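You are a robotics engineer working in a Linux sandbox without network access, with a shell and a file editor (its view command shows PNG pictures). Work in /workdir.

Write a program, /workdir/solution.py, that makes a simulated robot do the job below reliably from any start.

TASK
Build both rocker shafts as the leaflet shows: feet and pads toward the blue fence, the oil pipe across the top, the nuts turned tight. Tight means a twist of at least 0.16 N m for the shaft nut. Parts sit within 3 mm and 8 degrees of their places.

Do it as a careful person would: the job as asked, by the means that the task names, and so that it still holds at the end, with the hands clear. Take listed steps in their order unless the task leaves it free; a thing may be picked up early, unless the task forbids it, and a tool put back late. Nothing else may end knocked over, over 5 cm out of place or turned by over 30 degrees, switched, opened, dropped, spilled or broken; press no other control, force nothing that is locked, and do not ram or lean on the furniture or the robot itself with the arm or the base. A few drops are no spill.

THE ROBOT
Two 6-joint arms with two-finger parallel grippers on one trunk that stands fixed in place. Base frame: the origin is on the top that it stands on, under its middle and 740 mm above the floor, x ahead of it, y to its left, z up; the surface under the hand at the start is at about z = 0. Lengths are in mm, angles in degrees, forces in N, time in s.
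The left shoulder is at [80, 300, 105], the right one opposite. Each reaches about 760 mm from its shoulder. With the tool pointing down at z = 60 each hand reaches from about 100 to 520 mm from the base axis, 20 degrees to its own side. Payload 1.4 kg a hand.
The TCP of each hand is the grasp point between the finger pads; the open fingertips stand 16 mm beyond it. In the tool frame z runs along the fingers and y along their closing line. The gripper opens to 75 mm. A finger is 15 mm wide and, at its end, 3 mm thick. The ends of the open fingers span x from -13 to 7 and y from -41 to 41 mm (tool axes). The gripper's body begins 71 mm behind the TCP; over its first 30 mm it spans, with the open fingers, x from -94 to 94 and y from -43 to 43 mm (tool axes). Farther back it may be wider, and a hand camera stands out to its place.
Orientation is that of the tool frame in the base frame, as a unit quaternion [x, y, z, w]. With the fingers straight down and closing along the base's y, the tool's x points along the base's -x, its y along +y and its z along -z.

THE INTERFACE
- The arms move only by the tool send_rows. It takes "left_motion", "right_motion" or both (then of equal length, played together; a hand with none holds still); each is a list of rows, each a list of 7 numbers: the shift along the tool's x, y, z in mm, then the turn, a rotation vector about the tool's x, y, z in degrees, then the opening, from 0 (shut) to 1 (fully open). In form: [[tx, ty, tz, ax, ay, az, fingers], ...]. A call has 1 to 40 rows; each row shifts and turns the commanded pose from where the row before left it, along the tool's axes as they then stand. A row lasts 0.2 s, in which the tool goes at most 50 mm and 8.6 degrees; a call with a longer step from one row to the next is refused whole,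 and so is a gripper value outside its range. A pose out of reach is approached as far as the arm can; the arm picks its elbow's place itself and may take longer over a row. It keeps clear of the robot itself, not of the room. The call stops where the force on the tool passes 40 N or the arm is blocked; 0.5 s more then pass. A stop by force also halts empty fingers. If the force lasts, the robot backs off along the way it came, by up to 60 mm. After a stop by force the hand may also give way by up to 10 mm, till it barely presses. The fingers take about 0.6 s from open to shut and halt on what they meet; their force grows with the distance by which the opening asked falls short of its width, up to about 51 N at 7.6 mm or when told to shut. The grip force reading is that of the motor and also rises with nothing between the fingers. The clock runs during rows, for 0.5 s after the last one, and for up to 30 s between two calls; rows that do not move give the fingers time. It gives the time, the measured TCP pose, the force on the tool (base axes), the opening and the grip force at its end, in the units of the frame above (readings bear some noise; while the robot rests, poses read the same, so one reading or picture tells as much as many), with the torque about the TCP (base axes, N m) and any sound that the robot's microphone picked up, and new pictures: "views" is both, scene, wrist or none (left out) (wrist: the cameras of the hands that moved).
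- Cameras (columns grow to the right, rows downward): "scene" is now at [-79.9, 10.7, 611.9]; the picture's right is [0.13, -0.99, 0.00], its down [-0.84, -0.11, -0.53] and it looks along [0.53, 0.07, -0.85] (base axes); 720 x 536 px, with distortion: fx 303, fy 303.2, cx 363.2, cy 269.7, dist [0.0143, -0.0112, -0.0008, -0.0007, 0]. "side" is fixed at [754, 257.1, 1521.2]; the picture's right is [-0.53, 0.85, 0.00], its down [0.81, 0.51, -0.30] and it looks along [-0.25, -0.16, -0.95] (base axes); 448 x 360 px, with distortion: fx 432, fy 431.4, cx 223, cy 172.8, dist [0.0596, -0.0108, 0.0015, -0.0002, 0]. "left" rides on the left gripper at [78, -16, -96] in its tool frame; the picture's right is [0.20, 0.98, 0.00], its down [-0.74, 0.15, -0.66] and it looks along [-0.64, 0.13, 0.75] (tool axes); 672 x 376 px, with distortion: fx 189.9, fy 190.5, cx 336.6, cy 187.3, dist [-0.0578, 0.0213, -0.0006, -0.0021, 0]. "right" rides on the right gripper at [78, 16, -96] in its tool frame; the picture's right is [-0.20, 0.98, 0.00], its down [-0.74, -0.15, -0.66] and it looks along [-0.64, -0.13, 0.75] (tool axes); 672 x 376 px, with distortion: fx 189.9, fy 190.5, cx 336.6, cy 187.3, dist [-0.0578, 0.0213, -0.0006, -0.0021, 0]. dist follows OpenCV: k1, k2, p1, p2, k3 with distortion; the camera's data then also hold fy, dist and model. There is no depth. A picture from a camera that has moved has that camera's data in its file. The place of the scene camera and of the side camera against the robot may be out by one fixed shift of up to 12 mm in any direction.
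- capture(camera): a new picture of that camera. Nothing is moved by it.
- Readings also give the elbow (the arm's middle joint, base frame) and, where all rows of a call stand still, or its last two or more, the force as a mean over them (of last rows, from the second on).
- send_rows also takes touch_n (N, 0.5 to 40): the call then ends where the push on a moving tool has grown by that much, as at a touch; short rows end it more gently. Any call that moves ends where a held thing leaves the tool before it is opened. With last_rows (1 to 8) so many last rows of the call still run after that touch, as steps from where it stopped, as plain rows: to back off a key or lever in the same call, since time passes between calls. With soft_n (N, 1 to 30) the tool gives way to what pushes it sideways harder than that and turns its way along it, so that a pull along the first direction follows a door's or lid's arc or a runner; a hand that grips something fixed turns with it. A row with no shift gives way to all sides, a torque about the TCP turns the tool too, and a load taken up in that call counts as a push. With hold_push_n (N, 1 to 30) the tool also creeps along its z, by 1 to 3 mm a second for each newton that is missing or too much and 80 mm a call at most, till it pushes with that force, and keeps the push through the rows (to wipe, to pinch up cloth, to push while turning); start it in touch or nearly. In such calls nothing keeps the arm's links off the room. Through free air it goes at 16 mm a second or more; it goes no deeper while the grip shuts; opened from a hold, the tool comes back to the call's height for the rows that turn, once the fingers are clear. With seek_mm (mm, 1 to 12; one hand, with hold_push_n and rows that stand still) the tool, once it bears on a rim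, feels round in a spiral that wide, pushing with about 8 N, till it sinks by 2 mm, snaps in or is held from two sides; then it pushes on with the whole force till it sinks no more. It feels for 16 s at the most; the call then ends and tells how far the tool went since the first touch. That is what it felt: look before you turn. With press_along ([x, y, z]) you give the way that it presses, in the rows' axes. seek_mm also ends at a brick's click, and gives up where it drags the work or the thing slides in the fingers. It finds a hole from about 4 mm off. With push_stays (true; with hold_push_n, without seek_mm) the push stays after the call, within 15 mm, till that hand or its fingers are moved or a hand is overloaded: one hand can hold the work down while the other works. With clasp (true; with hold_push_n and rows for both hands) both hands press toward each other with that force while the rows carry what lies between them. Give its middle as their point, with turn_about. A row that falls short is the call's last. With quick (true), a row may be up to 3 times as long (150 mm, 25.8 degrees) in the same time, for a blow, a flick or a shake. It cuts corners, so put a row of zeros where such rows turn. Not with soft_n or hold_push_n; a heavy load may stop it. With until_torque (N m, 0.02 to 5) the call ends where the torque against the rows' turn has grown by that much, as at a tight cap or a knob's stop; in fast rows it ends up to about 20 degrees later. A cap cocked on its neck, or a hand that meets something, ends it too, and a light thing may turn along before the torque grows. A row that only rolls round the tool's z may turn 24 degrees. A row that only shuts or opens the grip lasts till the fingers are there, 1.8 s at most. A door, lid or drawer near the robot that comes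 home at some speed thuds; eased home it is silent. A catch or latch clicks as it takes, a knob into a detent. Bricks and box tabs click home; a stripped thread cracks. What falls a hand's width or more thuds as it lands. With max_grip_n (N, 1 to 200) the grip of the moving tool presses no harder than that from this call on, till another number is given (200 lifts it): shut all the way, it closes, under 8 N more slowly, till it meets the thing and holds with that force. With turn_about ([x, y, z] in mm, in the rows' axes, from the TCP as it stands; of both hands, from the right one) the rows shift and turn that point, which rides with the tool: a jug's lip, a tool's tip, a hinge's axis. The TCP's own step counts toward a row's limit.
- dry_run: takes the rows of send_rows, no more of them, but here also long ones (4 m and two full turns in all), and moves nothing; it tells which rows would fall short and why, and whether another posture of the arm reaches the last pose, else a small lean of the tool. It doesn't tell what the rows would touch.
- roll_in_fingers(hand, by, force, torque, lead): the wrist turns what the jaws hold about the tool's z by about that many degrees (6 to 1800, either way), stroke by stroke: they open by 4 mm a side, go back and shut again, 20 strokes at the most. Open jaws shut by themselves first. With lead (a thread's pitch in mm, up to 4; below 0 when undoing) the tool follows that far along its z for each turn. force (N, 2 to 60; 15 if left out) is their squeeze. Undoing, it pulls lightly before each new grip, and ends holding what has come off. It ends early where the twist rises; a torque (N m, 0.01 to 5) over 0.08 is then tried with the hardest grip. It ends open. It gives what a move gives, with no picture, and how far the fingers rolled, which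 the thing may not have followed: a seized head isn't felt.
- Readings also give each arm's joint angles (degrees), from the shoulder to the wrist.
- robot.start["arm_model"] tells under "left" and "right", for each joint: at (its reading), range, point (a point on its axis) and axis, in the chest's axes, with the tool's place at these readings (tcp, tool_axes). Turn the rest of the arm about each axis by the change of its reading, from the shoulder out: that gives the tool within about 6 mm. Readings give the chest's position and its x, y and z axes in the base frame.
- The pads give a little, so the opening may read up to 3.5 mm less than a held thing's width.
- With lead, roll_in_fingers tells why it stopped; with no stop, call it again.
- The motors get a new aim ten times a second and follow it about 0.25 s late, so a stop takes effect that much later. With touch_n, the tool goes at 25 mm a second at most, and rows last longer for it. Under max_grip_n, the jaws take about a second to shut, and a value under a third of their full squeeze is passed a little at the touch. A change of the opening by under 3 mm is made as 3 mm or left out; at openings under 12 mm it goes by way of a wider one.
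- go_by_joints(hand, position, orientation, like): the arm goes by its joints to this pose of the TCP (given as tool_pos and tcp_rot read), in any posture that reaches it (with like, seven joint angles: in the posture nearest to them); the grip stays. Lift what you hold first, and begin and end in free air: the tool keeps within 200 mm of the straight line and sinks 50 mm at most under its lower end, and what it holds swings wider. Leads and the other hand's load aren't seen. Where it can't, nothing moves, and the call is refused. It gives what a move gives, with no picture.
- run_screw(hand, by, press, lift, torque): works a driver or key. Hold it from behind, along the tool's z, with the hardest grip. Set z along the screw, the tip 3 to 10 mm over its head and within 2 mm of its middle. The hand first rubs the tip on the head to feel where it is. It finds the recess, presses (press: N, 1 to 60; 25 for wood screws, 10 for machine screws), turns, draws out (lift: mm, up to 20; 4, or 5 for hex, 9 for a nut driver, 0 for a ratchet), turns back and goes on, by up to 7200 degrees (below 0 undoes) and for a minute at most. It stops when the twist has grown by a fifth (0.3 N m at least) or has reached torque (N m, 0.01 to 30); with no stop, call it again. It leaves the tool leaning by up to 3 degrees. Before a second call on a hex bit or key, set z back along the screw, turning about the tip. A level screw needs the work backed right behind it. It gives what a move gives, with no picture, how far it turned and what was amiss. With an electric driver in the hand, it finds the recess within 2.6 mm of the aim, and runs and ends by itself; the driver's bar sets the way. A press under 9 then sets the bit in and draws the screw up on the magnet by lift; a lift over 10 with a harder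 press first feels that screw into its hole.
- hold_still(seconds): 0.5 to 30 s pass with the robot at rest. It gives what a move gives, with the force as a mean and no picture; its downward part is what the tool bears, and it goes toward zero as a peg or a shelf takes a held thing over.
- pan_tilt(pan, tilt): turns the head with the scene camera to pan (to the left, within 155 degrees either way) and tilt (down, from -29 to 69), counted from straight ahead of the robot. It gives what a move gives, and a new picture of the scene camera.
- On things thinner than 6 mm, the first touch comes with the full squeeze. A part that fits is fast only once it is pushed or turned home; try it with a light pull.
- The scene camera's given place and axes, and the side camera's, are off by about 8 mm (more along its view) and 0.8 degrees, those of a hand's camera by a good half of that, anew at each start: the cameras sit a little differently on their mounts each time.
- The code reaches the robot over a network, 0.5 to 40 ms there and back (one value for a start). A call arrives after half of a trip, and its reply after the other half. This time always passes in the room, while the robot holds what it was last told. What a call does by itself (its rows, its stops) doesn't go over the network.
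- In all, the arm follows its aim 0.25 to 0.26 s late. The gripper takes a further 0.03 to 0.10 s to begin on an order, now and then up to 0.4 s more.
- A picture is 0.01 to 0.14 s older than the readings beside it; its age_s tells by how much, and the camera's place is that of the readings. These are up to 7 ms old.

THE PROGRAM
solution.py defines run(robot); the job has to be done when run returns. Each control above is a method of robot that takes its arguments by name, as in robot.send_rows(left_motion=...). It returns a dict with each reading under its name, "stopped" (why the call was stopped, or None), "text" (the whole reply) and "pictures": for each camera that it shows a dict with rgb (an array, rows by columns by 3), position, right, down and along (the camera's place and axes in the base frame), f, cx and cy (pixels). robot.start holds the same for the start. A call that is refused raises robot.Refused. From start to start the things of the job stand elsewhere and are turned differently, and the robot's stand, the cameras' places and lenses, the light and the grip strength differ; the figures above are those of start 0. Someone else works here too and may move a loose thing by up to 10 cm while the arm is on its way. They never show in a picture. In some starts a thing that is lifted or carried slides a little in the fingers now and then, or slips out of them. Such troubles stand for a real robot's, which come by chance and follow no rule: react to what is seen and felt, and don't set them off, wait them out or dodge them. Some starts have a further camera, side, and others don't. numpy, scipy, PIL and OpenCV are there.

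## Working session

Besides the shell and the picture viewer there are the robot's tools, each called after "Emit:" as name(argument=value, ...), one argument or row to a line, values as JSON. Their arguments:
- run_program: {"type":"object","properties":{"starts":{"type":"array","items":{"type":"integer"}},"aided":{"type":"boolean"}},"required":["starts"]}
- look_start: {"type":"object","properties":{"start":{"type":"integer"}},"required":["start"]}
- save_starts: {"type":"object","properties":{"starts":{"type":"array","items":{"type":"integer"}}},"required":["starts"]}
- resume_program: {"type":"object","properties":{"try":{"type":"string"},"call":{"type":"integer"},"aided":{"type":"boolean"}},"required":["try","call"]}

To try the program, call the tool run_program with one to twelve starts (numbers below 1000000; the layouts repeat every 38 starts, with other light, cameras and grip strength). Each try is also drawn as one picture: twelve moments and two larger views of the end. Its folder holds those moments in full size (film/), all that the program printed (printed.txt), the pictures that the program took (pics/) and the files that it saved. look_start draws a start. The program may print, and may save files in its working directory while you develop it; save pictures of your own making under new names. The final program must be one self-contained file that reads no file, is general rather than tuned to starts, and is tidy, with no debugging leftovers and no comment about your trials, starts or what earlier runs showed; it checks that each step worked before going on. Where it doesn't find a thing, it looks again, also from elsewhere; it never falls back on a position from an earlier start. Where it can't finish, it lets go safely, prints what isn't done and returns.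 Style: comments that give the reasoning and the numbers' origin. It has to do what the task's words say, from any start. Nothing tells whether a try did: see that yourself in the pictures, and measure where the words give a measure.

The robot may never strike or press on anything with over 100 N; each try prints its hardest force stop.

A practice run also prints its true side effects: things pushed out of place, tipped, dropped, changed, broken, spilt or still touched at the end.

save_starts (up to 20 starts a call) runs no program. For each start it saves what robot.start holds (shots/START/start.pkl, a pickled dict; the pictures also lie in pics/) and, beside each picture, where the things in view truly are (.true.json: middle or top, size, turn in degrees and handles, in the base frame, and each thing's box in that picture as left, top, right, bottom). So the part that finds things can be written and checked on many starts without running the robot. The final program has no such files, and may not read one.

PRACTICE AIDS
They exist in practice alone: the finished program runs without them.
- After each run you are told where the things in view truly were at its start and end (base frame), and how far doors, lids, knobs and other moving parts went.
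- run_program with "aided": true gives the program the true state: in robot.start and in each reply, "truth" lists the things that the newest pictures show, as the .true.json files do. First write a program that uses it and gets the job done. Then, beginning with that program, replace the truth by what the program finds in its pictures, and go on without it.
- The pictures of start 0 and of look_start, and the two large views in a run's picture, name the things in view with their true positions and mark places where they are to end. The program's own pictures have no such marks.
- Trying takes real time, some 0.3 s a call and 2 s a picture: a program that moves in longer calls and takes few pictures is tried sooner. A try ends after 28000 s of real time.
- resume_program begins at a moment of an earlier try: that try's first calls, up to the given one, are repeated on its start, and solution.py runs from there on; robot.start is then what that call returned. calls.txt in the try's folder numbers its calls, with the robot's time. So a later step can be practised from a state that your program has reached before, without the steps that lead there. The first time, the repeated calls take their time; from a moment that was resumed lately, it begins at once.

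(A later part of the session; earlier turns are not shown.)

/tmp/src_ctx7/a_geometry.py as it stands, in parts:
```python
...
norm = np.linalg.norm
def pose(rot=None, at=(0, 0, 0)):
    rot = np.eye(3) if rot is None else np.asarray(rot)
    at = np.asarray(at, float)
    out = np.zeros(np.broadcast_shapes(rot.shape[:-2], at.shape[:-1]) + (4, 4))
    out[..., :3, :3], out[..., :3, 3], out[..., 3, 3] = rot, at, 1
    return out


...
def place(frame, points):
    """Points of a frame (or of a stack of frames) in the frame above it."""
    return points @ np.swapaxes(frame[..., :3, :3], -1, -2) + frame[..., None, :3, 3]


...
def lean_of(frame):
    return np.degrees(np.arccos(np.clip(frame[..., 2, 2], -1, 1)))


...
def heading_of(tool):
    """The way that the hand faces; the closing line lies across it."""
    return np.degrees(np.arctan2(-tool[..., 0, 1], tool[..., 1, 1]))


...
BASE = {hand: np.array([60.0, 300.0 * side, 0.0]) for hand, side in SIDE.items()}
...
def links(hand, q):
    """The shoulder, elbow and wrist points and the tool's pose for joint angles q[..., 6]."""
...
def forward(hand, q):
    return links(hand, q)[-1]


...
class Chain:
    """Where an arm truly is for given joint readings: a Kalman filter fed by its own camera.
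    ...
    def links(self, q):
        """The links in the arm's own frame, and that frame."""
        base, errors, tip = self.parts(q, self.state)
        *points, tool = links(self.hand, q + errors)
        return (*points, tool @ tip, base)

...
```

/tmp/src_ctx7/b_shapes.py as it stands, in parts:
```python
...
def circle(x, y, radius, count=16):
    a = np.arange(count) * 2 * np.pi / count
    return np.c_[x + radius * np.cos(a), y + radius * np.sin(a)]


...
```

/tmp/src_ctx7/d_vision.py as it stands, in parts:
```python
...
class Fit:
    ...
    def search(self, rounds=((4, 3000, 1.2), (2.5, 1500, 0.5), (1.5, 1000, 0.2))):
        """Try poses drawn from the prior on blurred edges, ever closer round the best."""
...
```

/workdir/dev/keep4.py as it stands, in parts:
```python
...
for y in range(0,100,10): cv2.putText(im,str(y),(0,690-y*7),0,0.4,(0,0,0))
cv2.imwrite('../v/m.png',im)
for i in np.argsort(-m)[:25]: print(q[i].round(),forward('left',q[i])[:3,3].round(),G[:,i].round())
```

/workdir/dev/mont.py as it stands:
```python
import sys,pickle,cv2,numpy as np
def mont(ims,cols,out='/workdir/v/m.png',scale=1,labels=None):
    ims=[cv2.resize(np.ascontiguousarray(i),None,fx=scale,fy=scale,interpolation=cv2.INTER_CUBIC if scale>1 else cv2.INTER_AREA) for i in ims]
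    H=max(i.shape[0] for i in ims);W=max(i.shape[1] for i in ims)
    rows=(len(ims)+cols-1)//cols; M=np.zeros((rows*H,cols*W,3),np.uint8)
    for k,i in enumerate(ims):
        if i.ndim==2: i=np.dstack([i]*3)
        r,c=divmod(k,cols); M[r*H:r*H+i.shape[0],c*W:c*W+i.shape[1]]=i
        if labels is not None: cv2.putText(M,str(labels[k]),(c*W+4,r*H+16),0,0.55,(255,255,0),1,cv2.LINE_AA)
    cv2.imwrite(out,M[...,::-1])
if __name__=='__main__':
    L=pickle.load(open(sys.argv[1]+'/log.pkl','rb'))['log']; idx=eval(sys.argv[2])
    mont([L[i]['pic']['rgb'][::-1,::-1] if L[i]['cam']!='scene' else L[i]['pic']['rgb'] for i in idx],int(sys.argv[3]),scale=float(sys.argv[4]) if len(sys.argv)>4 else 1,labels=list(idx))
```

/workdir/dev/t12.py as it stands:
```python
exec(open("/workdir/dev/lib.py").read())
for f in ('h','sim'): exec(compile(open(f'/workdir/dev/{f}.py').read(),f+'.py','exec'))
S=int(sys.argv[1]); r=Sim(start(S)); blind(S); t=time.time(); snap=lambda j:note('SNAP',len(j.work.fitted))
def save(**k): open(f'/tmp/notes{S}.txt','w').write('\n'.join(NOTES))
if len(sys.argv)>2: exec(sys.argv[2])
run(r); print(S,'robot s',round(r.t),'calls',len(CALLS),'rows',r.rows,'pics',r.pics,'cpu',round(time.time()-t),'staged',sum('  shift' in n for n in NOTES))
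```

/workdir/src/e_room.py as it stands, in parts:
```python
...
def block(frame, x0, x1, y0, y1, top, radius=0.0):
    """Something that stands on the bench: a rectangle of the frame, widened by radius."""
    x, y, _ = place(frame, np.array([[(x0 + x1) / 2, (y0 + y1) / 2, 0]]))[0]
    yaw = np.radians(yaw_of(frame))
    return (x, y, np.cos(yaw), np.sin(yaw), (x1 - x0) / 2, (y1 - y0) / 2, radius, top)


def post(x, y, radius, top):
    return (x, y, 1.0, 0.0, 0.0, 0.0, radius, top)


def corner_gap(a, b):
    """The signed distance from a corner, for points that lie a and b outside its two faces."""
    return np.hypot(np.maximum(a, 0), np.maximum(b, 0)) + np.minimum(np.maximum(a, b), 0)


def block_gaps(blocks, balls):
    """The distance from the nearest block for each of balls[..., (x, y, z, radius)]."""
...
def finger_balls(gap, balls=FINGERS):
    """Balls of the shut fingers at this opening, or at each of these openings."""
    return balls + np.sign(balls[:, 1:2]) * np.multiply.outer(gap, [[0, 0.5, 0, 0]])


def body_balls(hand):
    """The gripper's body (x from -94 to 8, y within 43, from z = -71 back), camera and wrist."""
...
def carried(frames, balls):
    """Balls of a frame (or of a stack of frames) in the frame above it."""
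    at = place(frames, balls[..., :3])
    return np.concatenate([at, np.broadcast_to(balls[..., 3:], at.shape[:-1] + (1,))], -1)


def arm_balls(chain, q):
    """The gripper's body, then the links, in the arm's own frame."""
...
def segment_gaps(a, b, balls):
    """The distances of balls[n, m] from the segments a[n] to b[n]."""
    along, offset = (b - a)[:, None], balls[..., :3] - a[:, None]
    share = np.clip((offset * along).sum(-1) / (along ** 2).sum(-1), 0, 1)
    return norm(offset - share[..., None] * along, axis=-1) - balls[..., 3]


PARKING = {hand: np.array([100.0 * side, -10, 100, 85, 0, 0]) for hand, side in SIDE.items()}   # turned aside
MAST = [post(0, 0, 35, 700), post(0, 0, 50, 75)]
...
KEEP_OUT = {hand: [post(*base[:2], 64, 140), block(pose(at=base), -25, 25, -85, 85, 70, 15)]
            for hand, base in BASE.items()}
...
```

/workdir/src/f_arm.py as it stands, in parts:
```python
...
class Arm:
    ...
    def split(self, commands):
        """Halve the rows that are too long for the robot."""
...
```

```bash
cd /workdir/dev; export OMP_NUM_THREADS=1; cat > keep5.py <<'EOF'
from lib import *
import re
from collections import Counter
O=pickle.load(open('../runs/029_start0/log.pkl','rb'))['out']; B=[];FREE=[];why=Counter()
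for m,Q,t in O:
    g=re.search(r'\(row (\d+): ([^;]*); short by ([\d.]+) mm',t)
    if not g: why['none']+=1; FREE+=list(Q[8:]); continue
    why[g.group(2)]+=1; k=int(g.group(1))-1
    if 'meet' not in g.group(2) or k<9: continue
    FREE+=list(Q[8:k-1]); f=min(1,float(g.group(3))/8); B.append((m,Q[k]-f*(Q[k]-Q[k-1]),g.group(2)))
M=np.array([b[0] for b in B]); q=np.array([b[1] for b in B]); FREE=np.array(FREE); ch=Chain('right'); nb=len(body_balls('right'))
def G(q):
    sh,el,wr,pv,T,_=ch.links(q); E=arm_balls(ch,q); Fi=carried(T,finger_balls(75)[::2]); P=[post(60,300,56,140)]; K=KEEP_OUT['left']; a,b=links('left',PARKING['left'][None])[:2]
    return dict(body_post=block_gaps(P,E[:,:nb]),fing_post=block_gaps(P,Fi),arm_post=block_gaps(P,E[:,nb:]),body_blk=block_gaps(K[1:],E[:,:nb]),fing_blk=block_gaps(K[1:],Fi),body_mast=block_gaps(MAST,E[:,:nb]),arm_mast=block_gaps(MAST,E[:,nb:]),fing_mast=block_gaps(MAST,Fi),up=segment_gaps(a,b,E)-50)
if __name__=='__main__':
    print(why); D=G(q); g=np.array([v.min(1) for v in D.values()]); gf=np.array([v.min(1) for v in G(FREE).values()])
    for i,k in enumerate(D):
        s=g.argmin(0)==i
        print(k,s.sum(),np.percentile(g[i,s],(0,5,25,50,75,95,100)).round() if s.any() else '',Counter(D[k][s].argmin(1).tolist()).most_common(4),'free',np.percentile(gf[i],(0,0.3,1,3)).round())
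    for i in np.argsort(-g.min(0))[:15]: print(q[i].round(),forward('right',q[i])[:3,3].round(),g[:,i].round(),B[i][2])
    qq=np.array([[80,44,66,65,0,52.]]); print({k:v.min().round() for k,v in G(qq).items()})
EOF
python keep5.py
```

```text
Counter({"the arm would meet the robot's body": 389, 'none': 180, 'the arm would meet the other arm': 131})
body_post 75 [-5.  3.  8. 13. 20. 28. 38.] [(3, 56), (1, 6), (7, 6), (2, 3)] free [-18.   4.  13.  25.]
fing_post 27 [-14. -13.  -9.  -6.  -2.  11.  14.] [(52, 16), (3, 6), (5, 2), (45, 1)] free [-12.   4.  17.  35.]
arm_post 0  [] free [ 6. 20. 30. 40.]
body_blk 17 [-22.  -1.  16.  21.  23.  26.  27.] [(19, 10), (23, 3), (7, 2), (15, 1)] free [-28. -10.  -0.  16.]
fing_blk 27 [-5. -2. -0.  5. 10. 28. 46.] [(24, 6), (17, 6), (3, 3), (31, 3)] free [-4.  3. 11. 23.]
body_mast 76 [-62. -33. -21. -11.   1.  18.  23.] [(23, 50), (20, 9), (3, 8), (7, 4)] free [-51. -19. -10.   2.]
arm_mast 93 [-58. -48. -32. -18.   8.  28.  39.] [(6, 46), (7, 37), (8, 9), (5, 1)] free [-73. -57. -44. -23.]
fing_mast 4 [-9. -9. -8. -6. -4. -2. -1.] [(37, 3), (44, 1)] free [-32.  -3.   9.  37.]
up 201 [-27. -19. -11.  -2.  11.  22.  31.] [(39, 180), (3, 15), (2, 4), (7, 1)] free [-26. -14.  -8.   4.]
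[ 75.  38.  75.  41. -35. -49.] [127. 208.  56.] [49. 46. 99. 70. 46. 99. 60. 99. 54.] the arm would meet the robot's body
[ 79.  27.  94.  22. -19. -24.] [117. 188.  48.] [52. 63. 99. 66. 48. 84. 39. 99. 59.] the arm would meet the robot's body
[ 78.  35.  83.  34. -22. -35.] [125. 193.  31.] [38. 47. 84. 49. 50. 99. 46. 99. 52.] the arm would meet the robot's body
[ 80.  25. 101.  15.  -6.  -7.] [129. 178.  40.] [52. 93. 99. 60. 71. 54. 34. 99. 63.] the arm would meet the robot's body
[ 74.  47.  62.  47. -33. -51.] [143. 228.  40.] [33. 46. 95. 57. 61. 99. 63. 99. 47.] the arm would meet the robot's body
[ 81.  30.  91.  28.  -6. -10.] [129. 175.  30.] [40. 83. 85. 48. 70. 58. 31. 99. 45.] the arm would meet the robot's body
[ 79.  39.  76.  43.  -4. -10.] [148. 175.  18.] [31. 92. 66. 35. 88. 74. 40. 99. 39.] the arm would meet the robot's body
[ 79.  37.  71.  46. -16. -29.] [128. 199.  69.] [40. 53. 99. 75. 57. 99. 41. 99. 31.] the arm would meet the robot's body
[ 80.  34.  84.  34. -22. -37.] [107. 189.  31.] [32. 33. 76. 47. 31. 99. 37. 99. 40.] the arm would meet the robot's body
[ 76.  44.  68.  46. -26. -46.] [139. 212.  33.] [29. 42. 83. 48. 58. 99. 52. 99. 45.] the arm would meet the robot's body
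[81. 32. 86. 34.  0.  0.] [133. 172.  34.] [35. 96. 81. 49. 80. 45. 29. 99. 34.] the arm would meet the robot's body
[81. 31. 89. 26.  4.  6.] [143. 191.  37.] [33. 99. 85. 43. 85. 53. 29. 99. 35.] the arm would meet the robot's body
[ 79.  38.  78.  40. -22. -40.] [117. 192.  28.] [28. 31. 70. 43. 37. 99. 39. 99. 38.] the arm would meet the robot's body
[79. 56. 44. 72.  4. 26.] [144. 178.  27.] [39. 99. 50. 30. 92. 71. 41. 99. 28.] the arm would meet the robot's body
[81. 30. 91. 29. -0. -0.] [132. 172.  33.] [39. 96. 85. 49. 79. 43. 28. 99. 40.] the arm would meet the robot's body
{'body_post': np.float32(60.0), 'fing_post': np.float32(99.0), 'arm_post': np.float32(46.0), 'body_blk': np.float32(35.0), 'fing_blk': np.float32(92.0), 'body_mast': np.float32(99.0), 'arm_mast': np.float32(34.0), 'fing_mast': np.float32(99.0), 'up': np.float64(31.0)}
```

```bash
cd /workdir/dev; export OMP_NUM_THREADS=1; cat > keep6.py <<'EOF'
from keep5 import *
body=np.array(['body' in b[2] for b in B])
def pts(q):
    sh,el,wr,pv,T,_=ch.links(q)
    return dict(tcp=T[:,:3,3],pivot=pv,wrist=wr,hand=place(T,np.array([[-44,0,-85.]]))[:,0],cam=place(T,np.array([[78,16,-96.]]))[:,0],mid=(el+wr)/2)
PF=pts(FREE); PB=pts(q); ims=[]
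for k in PF:
    im=np.full((450,450,3),255,np.uint8); f=lambda p:(int(p[0]+100),int(350-p[1]))
    for p in PF[k][::2]: cv2.circle(im,f(p),1,(190,190,190),-1)
    for p,b in zip(PB[k],body): cv2.circle(im,f(p),2,((0,0,255) if p[2]<np.median(PB[k][:,2]) else (0,160,255)) if b else (255,0,0),-1)
    cv2.circle(im,f((0,0)),20,(0,0,0)); cv2.circle(im,f((60,300)),48,(0,0,0)); cv2.putText(im,k+' z %d'%np.median(PB[k][:,2]),(5,15),0,0.5,(0,0,0)); ims.append(im)
cv2.imwrite('../v/m.png',np.vstack([np.hstack(ims[:3]),np.hstack(ims[3:])]))
print(O[3][2][:600])
EOF
python keep6.py
```

```text
right hand would fall short: row 28, 29, 30, 31, 32, 33, 34, 35, 36, 37, 38, 39 (row 28: the arm would meet the robot's body; short by 5.0 mm and 0.0 degrees; no clear posture reaches the last pose from here)
```

View /workdir/v/m.png

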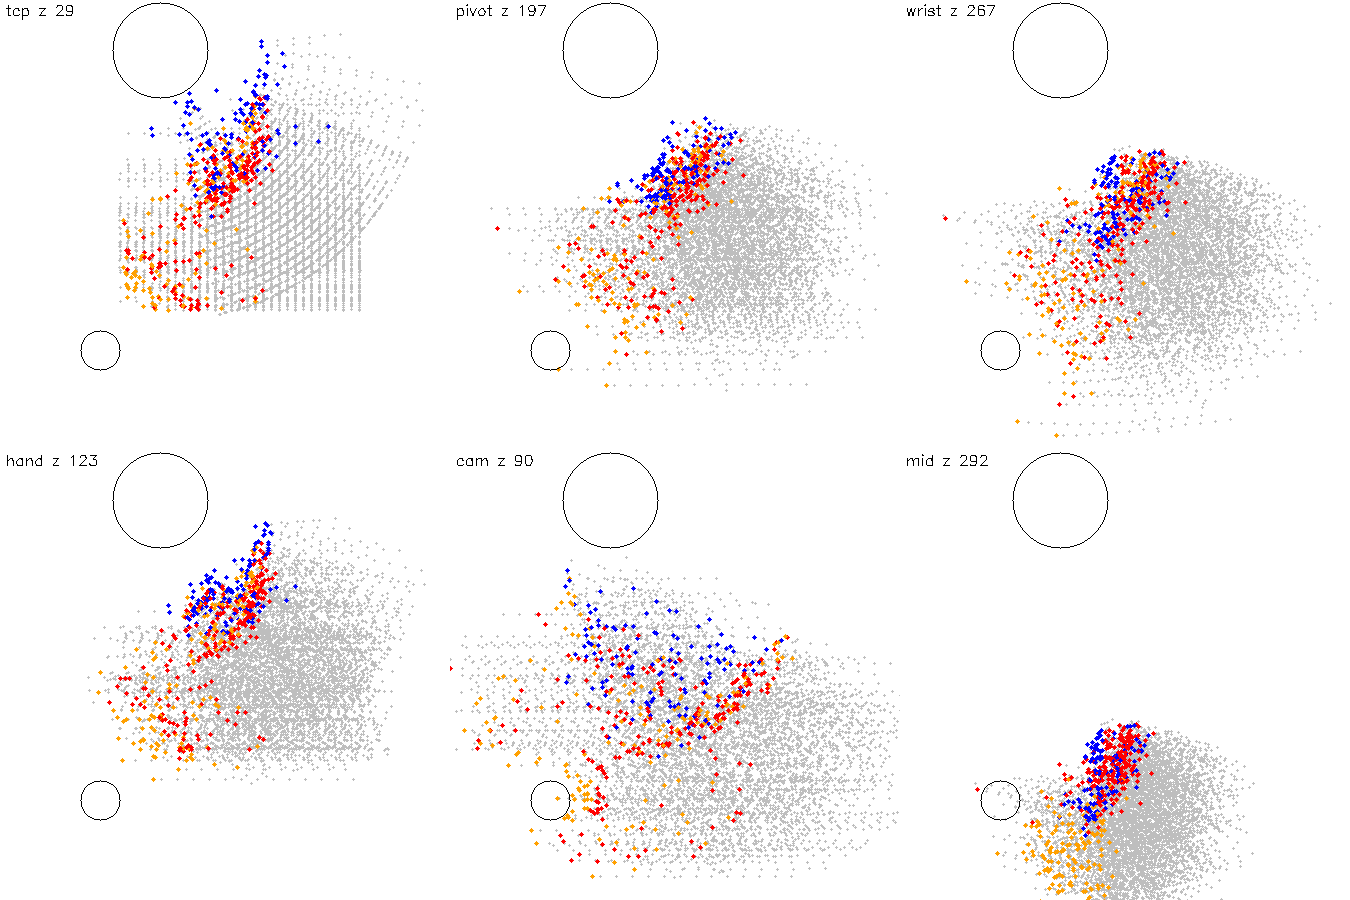

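```bash
cd /workdir/dev; export OMP_NUM_THREADS=1; cat > keep7.py <<'EOF'
from keep5 import *
from scipy.optimize import least_squares
import keep as K0
body=np.array(['body' in b[2] for b in B])
TB=forward('right',q); TF=forward('right',FREE); hb=place(TB,np.array([[-44,0,-85.]]))[:,0]
sel=body&(hb[:,1]>135); TB1=TB[sel]; TF1=TF[(TF[:,1,3]>90)&(TF[:,0,3]<230)]
# own base, from the earlier sampling
T0=forward('left',K0.q[K0.M!=2]); F0=forward('left',K0.FREE); F0=F0[norm(F0[:,:2,3]-(60,300),axis=1)<220]
def boxgap(P,b):
    d=np.maximum(np.abs(P-((b[0]+b[1])/2,300,0))-((b[1]-b[0])/2,b[2],b[3]),0); return norm(d,axis=-1)
def gap(T,p):
    c=np.array([[p[0],s*p[1],p[2]] for s in (-1,0,1)]+[[p[3],0,p[4]],[(p[0]+p[3])/2,0,(p[2]+p[4])/2]])
    return (boxgap(place(T,c),p[7:11])-[p[5],p[5],p[5],p[6],(p[5]+p[6])/2]).min(1)
def res(p): return np.r_[gap(TB1,p),np.minimum(gap(TF1,p),0),0.02*(p-p0)]
rng=np.random.default_rng(0); out=[]
for t in range(12):
    p0=np.array([-44,10,-85,-20,-20,70,40,24,96,100,60.])+rng.normal(size=11)*(15,10,20,15,20,15,15,5,5,10,25)
    r=least_squares(res,p0,loss='soft_l1',f_scale=2); out.append((r.cost,r.x))
for c,p in sorted(out,key=lambda a:a[0])[:4]: print(round(c),p.round(),np.percentile(gap(TB1,p),(0,5,25,50,75,95,100)).round(),np.percentile(gap(TF1,p),(0,0.3,1)).round(),'own',np.percentile(gap(T0,p),(0,5,25,50,75)).round(),np.percentile(gap(F0,p),(0,0.3,1,3)).round())
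EOF
python keep7.py
```

```text
2 [-17.  36. -48. -44.  -8.   0.   0.  18. 138. 142. 115.] [-0. -0. -0. -0. -0. -0.  0.] [-0. -0. -0.] own [-0. -0. -0. 14. 39.] [-0. -0. -0. -0.]
2 [-24. -24. -80. -32. -22.   0.   0.  26. 147. 157. 127.] [-0. -0. -0. -0. -0. -0.  0.] [-0. -0. -0.] own [-0. -0. -0. 10. 28.] [-0. -0. -0. -0.]
3 [-25.  12. -84. -29.   0.   0.   0.  18. 167. 159. 105.] [-0. -0. -0. -0. -0. -0.  0.] [-0. -0. -0.] own [-0. -0. -0.  8. 26.] [-0. -0. -0. -0.]
2033 [-19.  33. -40.  -9. -19.  76.  65.   6.  60.  69.  44.] [-18.  -8.  -3.   1.   3.  14.  59.] [-10.  -2.   1.] own [-14.  -3.   9.  33.  66.] [-5.  2.  7. 14.]
```

```bash
cd /workdir/dev; export OMP_NUM_THREADS=1; sed -i 's|d=np.maximum(np.abs(P-((b\[0\]+b\[1\])/2,300,0))-((b\[1\]-b\[0\])/2,b\[2\],b\[3\]),0); return norm(d,axis=-1)|d=np.abs(P-((b[0]+b[1])/2,300,0))-((b[1]-b[0])/2,b[2],b[3]); return corner_gap(corner_gap(d[...,0],d[...,1]),d[...,2])|' keep7.py; python keep7.py; cat > keep8.py <<'EOF'
from keep5 import *
O2=[(Q,t) for m,Q,t in O if 'body' in t]
# how the blocked rows lie along a path: is it only a stretch of it?
n=0
for Q,t in O2:
    rows=[int(x) for x in re.search(r'short: row ([\d, ]+) \(',t).group(1).split(',')]
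    T=forward('right',Q[rows[0]-1])
    if T[1,3]>140 and n<25: n+=1; print(rows[0],rows[-1],len(Q),Q[rows[0]-1].round(),T[:3,3].round(),'hd',heading_of(T).round(),'pitch',(180-lean_of(T)).round(),t[t.index('short by'):][:40])
EOF
python keep8.py
```

```text
2024 [-19. -33. -40. -14.  22.  76.  30. -65.  60.  69.  44.] [-18.  -8.  -3.   1.   3.  14.  58.] [-10.  -2.   1.] own [-10.  -3.   9.  33.  66.] [-5.  2.  7. 14.]
2033 [-19.  33. -40.  -9. -19.  76.  65.   6.  60.  69.  44.] [-18.  -8.  -3.   1.   3.  14.  59.] [-10.  -2.   1.] own [-14.  -3.   9.  33.  66.] [-5.  2.  7. 14.]
2080 [-18.  33. -38. -19. -32.  76.  60.  -0.  60.  68.  43.] [-18.  -8.  -3.   1.   3.  14.  58.] [-11.  -3.   2.] own [-10.  -3.   9.  33.  66.] [-5.  3.  7. 13.]
2081 [-18.  33. -38. -38. -33.  76.  22.  -0.  60.  68.  43.] [-18.  -8.  -3.   1.   3.  14.  58.] [-11.  -3.   2.] own [-10.  -3.   9.  33.  66.] [-5.  3.  7. 13.]
28 39 39 [ 77.  46.  63.  45. -19. -34.] [151. 224.  30.] hd 115.0 pitch 31.0 short by 5.0 mm and 0.0 degrees; no clea
29 30 30 [ 79.  60.  33.  71. -16. -43.] [142. 227.  41.] hd 125.0 pitch 22.0 short by 10.0 mm and 0.0 degrees; no cle
28 39 39 [91. 46. 59. 75. 33. 89.] [108. 163.  48.] hd 2.0 pitch 33.0 short by 6.0 mm and 0.0 degrees; no clea
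30 37 37 [ 83.  43.  67.  50. -20. -43.] [ 89. 202.  34.] hd 130.0 pitch 28.0 short by 8.0 mm and 0.0 degrees; no clea
35 39 39 [ 83.  33.  83.  20. -17. -16.] [ 92. 247.  78.] hd 106.0 pitch 47.0 short by 4.0 mm and 0.0 degrees; no clea
34 39 39 [88. 32. 83. 23.  3.  4.] [ 88. 236.  78.] hd 83.0 pitch 43.0 short by 8.0 mm and 0.0 degrees; no clea
26 39 39 [86. 24. 91. 31.  6.  9.] [103. 173.  72.] hd 75.0 pitch 35.0 short by 4.0 mm and 0.0 degrees; no clea
27 39 39 [83. 38. 80. 47.  8. 27.] [116. 147.   9.] hd 55.0 pitch 17.0 short by 9.0 mm and 0.0 degrees; another
31 34 34 [ 80.  54.  49.  65. -29. -66.] [105. 218.  30.] hd 149.0 pitch 31.0 short by 9.0 mm and 0.0 degrees; no clea
17 34 34 [ 79.  57.  45.  63.  -4. -15.] [156. 206.  10.] hd 95.0 pitch 15.0 short by 8.0 mm and 0.0 degrees; no clea
28 37 37 [83. 39. 67. 45.  9. 16.] [137. 211.  65.] hd 65.0 pitch 30.0 short by 8.0 mm and 0.0 degrees; no clea
28 39 39 [ 78.  46.  64.  44. -12. -23.] [151. 224.  30.] hd 104.0 pitch 29.0 short by 7.0 mm and 0.0 degrees; no clea
26 30 30 [ 81.  51.  50.  65.  -4. -17.] [136. 190.  37.] hd 99.0 pitch 15.0 short by 8.0 mm and 0.0 degrees; no clea
28 36 36 [ 81.  44.  67.  51. -20. -48.] [112. 194.  20.] hd 132.0 pitch 26.0 short by 3.0 mm and 0.0 degrees; no clea
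26 28 28 [80. 60. 40. 68.  1.  6.] [149. 200.   8.] hd 73.0 pitch 12.0 short by 8.0 mm and 0.0 degrees; no clea
27 28 28 [81. 59. 37. 82.  6. 73.] [117. 188.  33.] hd 7.0 pitch 6.0 short by 8.0 mm and 0.0 degrees; no clea
27 39 39 [ 83.  29.  83.  36.  -6. -10.] [113. 186.  69.] hd 94.0 pitch 32.0 short by 8.0 mm and 0.0 degrees; no clea
29 38 38 [83. 47. 61. 45. 14. 25.] [148. 235.  38.] hd 54.0 pitch 31.0 short by 7.0 mm and 0.0 degrees; no clea
22 28 28 [83. 47. 63. 64. -0. -1.] [111. 142.  18.] hd 85.0 pitch 6.0 short by 8.0 mm and 0.0 degrees; no clea
29 39 39 [84. 32. 86. 19. 11. 12.] [143. 228.  60.] hd 67.0 pitch 44.0 short by 5.0 mm and 0.0 degrees; no clea
24 24 24 [ 81.  60.  34.  80.  -1. -13.] [141. 174.  35.] hd 94.0 pitch 6.0 short by 5.0 mm and 0.0 degrees; no clea
20 36 36 [80. 52. 50. 59. -2. -7.] [148. 207.  31.] hd 87.0 pitch 19.0 short by 5.0 mm and 0.0 degrees; no clea
24 26 26 [ 79.  59.  41.  70.  -6. -31.] [164. 192.  10.] hd 110.0 pitch 12.0 short by 8.0 mm and 0.0 degrees; no clea
25 39 39 [82. 33. 84. 36.  3.  6.] [130. 176.  38.] hd 75.0 pitch 28.0 short by 7.0 mm and 0.0 degrees; no clea
27 30 30 [80. 55. 45. 62. -2. -6.] [148. 209.  28.] hd 87.0 pitch 17.0 short by 7.0 mm and 0.0 degrees; no clea
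```

```bash
cd /workdir/dev; export OMP_NUM_THREADS=1; sed -i 's/finger_balls(75)\[::2\]/finger_balls(75)/' keep5.py; python keep5.py | cut -c1-200 | head -18; cat > keep9.py <<'EOF'
from keep5 import *
from scipy.optimize import least_squares
import keep as K0
body=np.array(['body' in b[2] for b in B])
TB=forward('right',q); TF=forward('right',FREE); hb=place(TB,np.array([[-44,0,-85.]]))[:,0]
sel=body&(hb[:,1]>135); TB1=TB[sel]; TF1=TF[(TF[:,1,3]>110)&(TF[:,0,3]<210)][::2]
T0=forward('left',K0.q[K0.M!=2]); F0=forward('left',K0.FREE); F0=F0[norm(F0[:,:2,3]-(60,300),axis=1)<200][::3]
FB=finger_balls(75); FB=FB[np.r_[0:8,np.arange(8,len(FB))[(np.arange(8,len(FB))//2)%3==0]]]
BL=np.vstack([FB,body_balls('right')]); E=[carried(T,BL) for T in (TB1,TF1,T0,F0)]
def gap(P,p):
    x,y,z,r=np.moveaxis(P,-1,0); x=np.abs(x-60-p[0]); y=np.abs(y-300)
    a=corner_gap(corner_gap(x-p[1],y-p[2]),z-p[3])-p[4]-r; b=corner_gap(np.hypot(x,y)-p[5],z-p[6])-r
    return np.minimum(a,b).min(1)
def res(p): return np.r_[gap(E[0],p),np.minimum(gap(E[1],p),0),0.02*(p-p0)]
rng=np.random.default_rng(0); out=[]
for t in range(5):
    p0=np.array([0,30,90,30,15,55,100.])+rng.normal(size=7)*(3,8,8,20,8,8,30)
    r=least_squares(res,p0,loss='soft_l1',f_scale=2); out.append((r.cost,r.x))
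for c,p in sorted(out,key=lambda a:a[0])[:4]: print(round(c),p.round(),np.percentile(gap(E[0],p),(0,5,25,50,75,95,100)).round(),np.percentile(gap(E[1],p),(0,0.3,1)).round(),'own',np.percentile(gap(E[2],p),(0,5,25,50,75)).round(),np.percentile(gap(E[3],p),(0,0.3,1,3)).round())
EOF
python keep9.py
```

```text
Counter({"the arm would meet the robot's body": 389, 'none': 180, 'the arm would meet the other arm': 131})
body_post 1 [6. 6. 6. 6. 6. 6. 6.] [(0, 1)] free [-18.   4.  13.  25.]
fing_post 56 [-16. -12.  -7.  -3.   2.   9.  14.] [(104, 16), (105, 10), (6, 6), (85, 4)] free [-13.   0.   8.  19.]
arm_post 0  [] free [ 6. 20. 30. 40.]
body_blk 1 [-22. -22. -22. -22. -22. -22. -22.] [(23, 1)] free [-28. -10.  -0.  16.]
fing_blk 192 [-12.  -6.  -2.   2.   6.  11.  17.] [(35, 26), (75, 17), (61, 16), (49, 13)] free [-12.  -2.   2.   9.]
body_mast 49 [-62. -42. -23. -16. -10.  -3.   7.] [(23, 44), (25, 2), (22, 1), (3, 1)] free [-51. -19. -10.   2.]
arm_mast 60 [-58. -51. -37. -28. -17.  -3.  11.] [(7, 28), (6, 27), (8, 4), (5, 1)] free [-73. -57. -44. -23.]
fing_mast 41 [-34. -33. -14.  -6.   1.   5.   7.] [(75, 6), (103, 5), (74, 3), (35, 3)] free [-34. -13.  -3.   9.]
up 120 [-27. -21. -16.  -9.  -4.   6.  13.] [(39, 113), (3, 4), (2, 2), (1, 1)] free [-26. -14.  -8.   4.]
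[ 80.  34.  84.  34. -22. -37.] [107. 189.  31.] [32. 33. 76. 47. 17. 99. 37. 88. 40.] the arm would meet the robot's body
[ 81.  25.  97.  20. -22. -26.] [ 94. 187.  55.] [53. 50. 99. 67. 17. 75. 32. 79. 54.] the arm would meet the robot's body
[ 81.  27.  96.  22. -12. -17.] [110. 177.  33.] [47. 46. 90. 54. 15. 59. 27. 80. 49.] the arm would meet the robot's body
[ 80.  39.  76.  43. -20. -40.] [115. 190.  27.] [25. 27. 65. 41. 14. 99. 36. 96. 31.] the arm would meet the robot's body
[ 78.  43.  68.  50. -30. -55.] [112. 204.  38.] [17. 14. 73. 48. 14. 99. 43. 99. 32.] the arm would meet the robot's body
[ 79.  38.  78.  40. -22. -40.] [117. 192.  28.] [28. 31. 70. 43. 13. 99. 39. 98. 38.] the arm would meet the robot's body
[  82.   44.   70.   68.   -5. -105.] [155. 148.  10.] [62. 59. 27. 26. 13. 78. 27. 72. 28.] the arm would meet the robot's body
[ 78.  47.  41.  59. -11. -17.] [160. 243. 129.] [76. 17. 99. 99. 43. 99. 47. 99. 13.] the arm would meet the other arm
1323 [ -3.  19.  83.  30.  36.  48. 186.] [-7. -5. -2.  1.  3.  8. 53.] [-20.  -7.  -0.] own [-47. -22.  -3.   6.  18.] [-44. -41. -31. -20.]
1348 [-25.  41.  83.  30.  36.  37.  94.] [-8. -5. -2.  1.  2.  8. 62.] [-20.  -7.   1.] own [-23.  -5.   2.  19.  35.] [-17.  -7.  -1.   4.]
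1348 [-28.  44.  83.  30.  36.  49.  65.] [-8. -5. -2.  1.  2.  8. 62.] [-20.  -7.   1.] own [-17.  -4.   3.  21.  36.] [-17.  -2.   1.   5.]
1349 [-24.  40.  83.  30.  36.  53.  70.] [-8. -5. -2.  1.  2.  8. 63.] [-20.  -7.   0.] own [-17.  -5.   2.  21.  36.] [-17.  -3.  -0.   4.]
```

```bash
cd /workdir/dev; export OMP_NUM_THREADS=1; cat > keep10.py <<'EOF'
from lib import *
K=[b for base in BASE.values() for b in (post(*base[:2], 60, 140), block(pose(at=base), -20, 20, -83, 83, 66, 28))]
for d in sorted(glob.glob('../runs/026_start*')):
    L=pickle.load(open(d+'/log.pkl','rb')); out=[]
    for c in L['calls']:
        if 'motors' in c and 'h' in c and c['name']=='send_rows':
            h=c['h']; T=forward(h,c['cmds'][-1]); gap=c['out'][h+'_finger_gap']
            a=block_gaps(K,carried(T,finger_balls(gap))).min(); b=block_gaps(K,carried(T,body_balls(h))).min()
            if min(a,b)<9: out.append((c['n'],h[0],T[:3,3].round().tolist(),round(gap),round(a),round(b),'SHORT' if 'out of reach' in c['out']['text'] else ''))
    print(d,*out[:7],sep='\n   ')
EOF
python keep10.py
```

```text
../runs/026_start76
   (377, 'r', [103.0, 145.0, 19.0], 70, 2, 35, '')
   (378, 'r', [100.0, 145.0, 19.0], 70, 1, 34, '')
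   (480, 'l', [181.0, -224.0, 16.0], 75, 8, 36, '')
   (481, 'l', [181.0, -229.0, 27.0], 75, 7, 38, '')
   (482, 'l', [179.0, -221.0, 17.0], 75, 9, 37, '')
../runs/026_start77
../runs/026_start80
   (348, 'r', [162.0, 274.0, 10.0], 70, 6, 26, '')
   (349, 'r', [163.0, 275.0, 10.0], 70, 6, 26, '')
   (351, 'r', [160.0, 279.0, 20.0], 70, 3, 24, '')
   (352, 'r', [160.0, 278.0, 18.0], 70, 3, 24, '')
   (353, 'r', [159.0, 275.0, 10.0], 70, 3, 24, '')
   (354, 'r', [162.0, 271.0, 10.0], 70, 7, 26, '')
../runs/026_start81
   (857, 'l', [115.0, 414.0, 62.0], 75, 6, 63, '')
   (858, 'l', [115.0, 414.0, 62.0], 55, 2, 63, '')
   (863, 'l', [113.0, 411.0, 55.0], 55, -2, 55, '')
   (864, 'l', [118.0, 417.0, 69.0], 55, 4, 70, '')
   (1084, 'l', [107.0, 420.0, 68.0], 31, 1, 85, '')
   (1085, 'l', [107.0, 420.0, 68.0], 39, 2, 85, '')
   (1087, 'l', [108.0, 406.0, 22.0], 39, -2, 45, '')
../runs/026_start84
../runs/026_start93
../runs/026_start94
../runs/026_start99
   (697, 'l', [211.0, -273.0, 5.0], 74, 22, 8, '')
   (698, 'l', [212.0, -275.0, 6.0], 74, 22, 8, '')
   (699, 'l', [215.0, -286.0, 19.0], 74, 22, 7, '')
```

```bash
cd /workdir; for s in 76 77 80 81 84 93 94 99; do echo "== $s"; sort runs/026_start$s/printed.txt | uniq -c | sort -rn | cut -c1-200 | head -5; done; cat dev/sim.py dev/all.sh; cat dev/layouts.py | head -30
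```

```text
== 76
      1 Trying again, as the pedestal isn't where it was.
      1 A nut is tight, at 0.43 N m.
      1 A nut is tight, at 0.35 N m.
== 77
     11 Trying again, as no nut can be reached.
      2 Trying again, as the nut isn't on its stud.
      1 Trying again, as the right arm can't reach there.
      1 Trying again, as the inlet rocker isn't where it was.
      1 Trying again, as the fingers met something beside the sleeve.
== 80
      1 Trying again, as the right arm was stopped: stopped in row 6 (right hand): the held thing left the tool; the commanded pose is now the measured one.
      1 Trying again, as the fingers missed the inlet rocker.
      1 Trying again, as no pipe is in sight.
      1 A nut is tight, at 0.41 N m.
      1 A nut is tight, at 0.33 N m.
== 81
      1 Trying again, as the nut isn't on its stud.
      1 Trying again, as the left arm was stopped: stopped in row 9 (left hand): the held thing left the tool; the commanded pose is now the measured one.
      1 Trying again, as the left arm was stopped: stopped in row 6 (left hand): the held thing left the tool; the commanded pose is now the measured one.
      1 Trying again, as the left arm was stopped: stopped in row 4 (left hand): the held thing left the tool; the commanded pose is now the measured one.
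      1 Trying again, as the left arm fell short.
== 84
      8 Trying again, as the exhaust rocker isn't on its seat.
      1 Trying again, as the sleeve doesn't go on.
      1 Trying again, as the left arm was stopped: stopped in row 7 (left hand): the held thing left the tool; the commanded pose is now the measured one.
      1 Trying again, as no inlet rocker can be reached.
      1 Trying again, as no exhaust rocker is in sight.
== 93
      1 Stopped, as the right arm was stopped: stopped in row 37 (right hand): the force on the tool passed its limit at 40 N (the readings are from after the stop); the commanded pose is now the meas
== 94
      1 Trying again, as the sleeve isn't where it was.
      1 A nut is tight, at 0.36 N m.
      1 A nut is tight, at 0.35 N m.
== 99
      1 Trying again, as the right arm was stopped: stopped in row 7 (right hand): the held thing left the tool; the commanded pose is now the measured one.
      1 Trying again, as the right arm was stopped: stopped in row 6 (right hand): the held thing left the tool; the commanded pose is now the measured one.
      1 Trying again, as the right arm was stopped: stopped in row 10 (right hand): the held thing left the tool; the commanded pose is now the measured one.
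      1 A nut is tight, at 0.48 N m.
      1 A nut is tight, at 0.42 N m.
# kinematic stand-in for the robot: no physics, no pictures
class Sim:
    class Refused(Exception): pass
    def __init__(s,st):
        s.start=st; s.job=None; s.t=0; s.strokes=0; s.rows=0; s.pics=0; s.gap={h:75. for h in SIDE}
        s.m={h:inverse(h,pose(Rotation.from_quat(st[h+'_tcp_rot']).as_matrix(),st[h+'_tool_pos'])) for h in SIDE}; s.c={h:forward(h,s.m[h]) for h in SIDE}
    def reply(s,stopped=None):
        o=dict(stopped=stopped,clock=s.t,text='',pictures={})
        for h in SIDE:
            T=forward(h,s.m[h]); o.update({h+'_tool_pos':T[:3,3],h+'_tcp_rot':Rotation.from_matrix(T[:3,:3]).as_quat(),h+'_finger_gap':s.gap[h],h+'_wrist_force':[0,0,0],h+'_wrist_torque':[0,0,0.6 if s.strokes>=19 else 0.1]})
        return o
    def go_by_joints(s,hand,position,orientation,like): s.c[hand]=pose(Rotation.from_quat(orientation).as_matrix(),position); s.t+=0.7; return s.reply()
    def send_rows(s,until_torque=None,**k):
        for h in SIDE:
            a=s.job.arms[h]
            for r in k.get(h+'_motion',()):
                assert norm(r[:3])<=50 and norm(r[3:6])<=8.6 and 0<=r[6]<=1,r
                s.c[h]=s.c[h]@nudge(r[:6]); c=inverse(h,s.c[h]); s.m[h]=np.clip(s.m[h],c-a.lag(c,np.ones(6)),c-a.lag(c,-np.ones(6))); s.gap[h]=r[6]*75 if r[6] else getattr(a,'expect',a.width)-1; s.t+=0.2; s.rows+=1
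        s.t+=0.5
        if until_torque:
            s.strokes=s.strokes%19+1
            if s.strokes==19: return s.reply('torque')
        return s.reply()
    def capture(s,camera): s.pics+=1; return dict(pictures={camera:s.start['pictures'][camera]})
    def pan_tilt(s,pan,tilt):
        o=s.reply(); o['pictures']['scene']=s.start['pictures']['scene']; return o
NAME={'shaft pedestal':PEDESTAL,'thrust washer':WASHER,'inlet rocker':INLET,'exhaust rocker':EXHAUST,'spacer sleeve':SLEEVE,'oil pipe':PIPE,'shaft nut':NUT}
OFF={PEDESTAL:(0,6.2),INLET:(-8,1),EXHAUST:(-4,1)}
def true_parts(s):
    out=[]
    for t in ALLT[s%38]:
        k=NAME[t['name']]; o=OFF.get(k,(0,0)); out.append(Part(k,flat(*t['centre'][:2],t['foot_top_z'][0],t['yaw']+30*(k is NUT))@flat(-o[0],-o[1]),1.3))
    return out
def blind(s):
    global find_fixture
    F=pickle.load(open('/workdir/dev/fixtures.pkl','rb'))[s]
    find_fixture=lambda v:(0.8,F,np.eye(4))
    Fit.search=lambda s,*a,**k:s
    def refine(s,*a,**k):
        s.support,s.count=0.8,100
        return s
    Fit.refine=refine
    V=View(start(0)['pictures']['left'])
    def look(s): s.robot.r.pics+=1; V.frame=s.tool@s.mount; return V
    Arm.look=look
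    globals()['colour_doubt']=lambda *a:0
    def see_nut(s,work,frame,spread): return shifted(frame,(0,0,5)) if spread>4 else shifted(frame,(0,0,158-frame[2,3])) if s.robot.r.strokes>=19 else frame
    Hand.see_nut=see_nut
    def take_in(b,view,c):
        if not hasattr(b,'done'):
            b.done=1; b.parts=true_parts(s); n=[p for p in b.parts if p.kind is NUT][0]
            for d in np.random.default_rng(0).uniform(-120,120,(200,2)):
                p=Part(NUT,shifted(n.frame,(*d,0)),1.3); x=np.array([[*p.frame[:2,3],0,40]])
                if JOB[0].room().gaps(x,False)[0]>0 and p.frame[0,3]>120: b.parts.append(p); break
    Bench.take_in=take_in
    def head_views(j):
        if not hasattr(j,'v0'): j.v0=j.head_view(0,0)
        _hv(j); return [j.v0]
    _hv=Job.head_views; Job.head_views=head_views
    _init=Job.__init__
    def init(j,r): _init(j,r); r.r.job=j; JOB[:]=[j]
    Job.__init__=init
    _pick=Hand.pick_up
    def pick(a,kind,hold,width=None): a.expect=a.width=width or 17; _pick(a,kind,hold,width); del a.expect
    Hand.pick_up=pick
    _sv=Job.survey
    def survey(j,kind=None):
        for p in j.bench.parts: p.trust=1.3
        _sv(j,kind)
    Job.survey=survey
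#!/bin/bash
cd /workdir/dev; export OMP_NUM_THREADS=1
echo "$@" | tr ' ' '\n' | xargs -P 2 -I{} sh -c 'python t12.py {} > /tmp/sim{}.txt 2>&1'
import json,glob,pickle,collections
import numpy as np
allt={}
for s in range(38):
    th={}
    for f in glob.glob(f'shots/{s}/pics/*.true.json'):
        d=json.load(open(f))
        for t in d['things']:
            th[(t['name'],tuple(t['centre']))]=t
        if set(d)-{'time_s','things'}: print(d.keys())
    allt[s]=list(th.values())
    st=pickle.load(open(f'shots/{s}/start.pkl','rb'))
    print(s,list(st['pictures']),st['head pan, tilt'],st['left_tool_pos'],st['right_tool_pos'],{c:(p['f'],p['rgb'].shape[:2]) for c,p in st['pictures'].items()})
    for n in sorted(set(t['name'] for t in th.values())):
        print('    ',n,[(t['centre'][0],t['centre'][1],t['yaw']) for t in th.values() if t['name']==n], set((tuple(t['size']),tuple(t['foot_top_z']),t['tilt']) for t in th.values() if t['name']==n))
pickle.dump(allt,open('dev/allt.pkl','wb'))
```

```bash
cd /workdir/dev; export OMP_NUM_THREADS=1; grep -n "nut" ../runs/026_start77/notes.txt | cut -c1-220 | head -30; python - <<'EOF'
from lib import *
L=pickle.load(open('../runs/028_start76/log.pkl','rb'))
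for c in L['calls']:
    if 'out of reach' in c['out'].get('text','') and c['n']<900:
        t=c['out']['text']; i=t.index('out of reach'); print(c['n'],c['h'],len(c['cmds']),t[max(0,i-150):i+260].replace('\n',' ')); print(c['cmds'][[0,len(c['cmds'])//2,-1]].round(),c['motors'].round())
EOF
```

```text
3:  13 p4     found pip(271,-34)1.29 exh(130,79)1.07 ped(274,143)1.00 ped(238,-270)0.94 exh(290,289)0.93 sle(122,-100)0.85 was(456,-187)0.85 was(455,-125)0.84 was(456,-250)0.84 ped(350,-231)0.82 was(456,-311)0.82 inl(269
4:  13 p4     found pip(273,-35)1.28 exh(132,77)1.02 ped(276,141)1.00 ped(241,-272)0.96 exh(293,288)0.94 inl(272,414)0.86 sle(124,-102)0.85 ped(353,-233)0.82 was(457,-127)0.77 was(458,-251)0.71 was(458,-313)0.68 was(458,
6:  13 p4     found pip(274,-36)1.26 exh(132,77)1.07 ped(276,141)1.01 ped(241,-273)0.96 sle(124,-103)0.89 was(458,-128)0.86 was(458,-190)0.79 ped(353,-234)0.78 was(458,-252)0.75 was(459,-313)0.73 nut(334,272)0.33 nut(568
20:  32 p12    found nut(331,276)0.64
24:  36 p14    found ped(274,142)1.26 exh(291,289)1.11 nut(133,344)1.01 was(294,23)0.82 nut(239,387)0.49
25:  36 p14  survey [('ped', 3, 1, 4), ('inl', 2, 0, 2), ('was', 4, 3, 4), ('sle', 1, 0, 2), ('nut', 1, 1, 2)]
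29:  38 p15  survey [('ped', 4, 2, 4), ('inl', 2, 0, 2), ('sle', 1, 0, 2), ('nut', 1, 1, 2)]
33:  40 p16  survey [('ped', 4, 2, 4), ('inl', 2, 1, 2), ('sle', 2, 0, 2), ('nut', 1, 1, 2)]
36:  44 p17    found inl(269,418)1.23 nut(133,345)0.88
37:  44 p17  survey [('ped', 4, 2, 4), ('sle', 2, 0, 2), ('nut', 1, 1, 2)]
41:  46 p18  survey [('ped', 4, 2, 4), ('sle', 2, 0, 2), ('nut', 1, 1, 2)]
45:  48 p19  survey [('ped', 4, 2, 4), ('sle', 2, 0, 2), ('nut', 1, 1, 2)]
49:  50 p20  survey [('ped', 4, 2, 4), ('sle', 2, 0, 2), ('nut', 1, 1, 2)]
52:  54 p21    found nut(497,-48)1.24 ped(606,-267)1.11 inl(540,53)1.02 sle(663,-106)0.93
56:  56 p22    found was(457,-188)1.33 ped(241,-272)1.29 ped(352,-232)1.24 pip(270,-34)1.24 was(457,-126)1.22 was(458,-250)0.80 nut(497,-47)0.77 sle(126,-104)0.68
68:  62 p25    found sle(125,-103)1.14 was(253,-93)0.96 nut(153,40)0.90
152: 204 p55    found pip(272,-34)1.29 exh(131,78)1.04 ped(275,142)1.00 ped(239,-271)0.95 exh(291,289)0.93 sle(123,-101)0.84 inl(325,361)0.81 was(456,-126)0.76 was(456,-250)0.74 nut(570,64)0.38
153: 204 p55    found pip(271,-34)1.29 exh(130,79)1.07 ped(274,143)1.00 ped(238,-270)0.94 exh(291,289)0.92 sle(122,-100)0.88 was(455,-125)0.85 was(456,-250)0.84 inl(324,361)0.77 nut(570,64)0.39
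154: 204 p55    found pip(273,-35)1.28 exh(132,77)1.03 ped(276,141)1.00 ped(241,-272)0.96 exh(293,288)0.93 sle(124,-102)0.84 inl(327,360)0.81 was(457,-127)0.78 was(458,-251)0.72 nut(571,62)0.36
204: 271 p68    found was(457,-249)1.30 exh(357,-222)1.22 nut(496,-47)0.97
251: 350 p87    found pip(271,-34)1.29 ped(274,143)1.00 ped(238,-270)0.95 exh(290,289)0.93 was(456,-125)0.85 was(456,-250)0.84 nut(570,64)0.37
252: 350 p87    found pip(273,-35)1.28 ped(276,142)1.00 ped(241,-272)0.96 exh(293,287)0.94 was(457,-127)0.76 was(458,-251)0.71 nut(572,63)0.36
254: 350 p87    found pip(274,-36)1.26 ped(276,140)1.01 ped(241,-273)0.96 was(458,-128)0.85 was(459,-252)0.78 nut(568,58)0.21
273: 378 p96    found pip(273,-35)1.27 ped(276,141)1.01 ped(241,-272)0.97 exh(293,288)0.93 was(457,-127)0.76 was(459,-251)0.72 nut(571,62)0.37
275: 378 p96    found pip(274,-36)1.26 ped(276,140)1.00 ped(241,-273)0.95 was(458,-128)0.86 was(459,-252)0.76 nut(334,272)0.45
285: 386 p99    found inl(541,55)1.10 nut(498,-46)1.02 sle(666,-105)0.98
302: 408 p103   found sle(120,178)1.27 ped(275,143)1.22 exh(291,288)0.93 nut(135,344)0.58
335: 464 p113   found inl(419,339)1.33 exh(291,289)1.18 nut(133,342)0.77
369: 510 p123   found nut(134,341)0.86
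439: 614 p145   found nut(497,-48)0.90Traceback (most recent call last):
  File "<stdin>", line 5, in <module>
KeyError: 'h'
```

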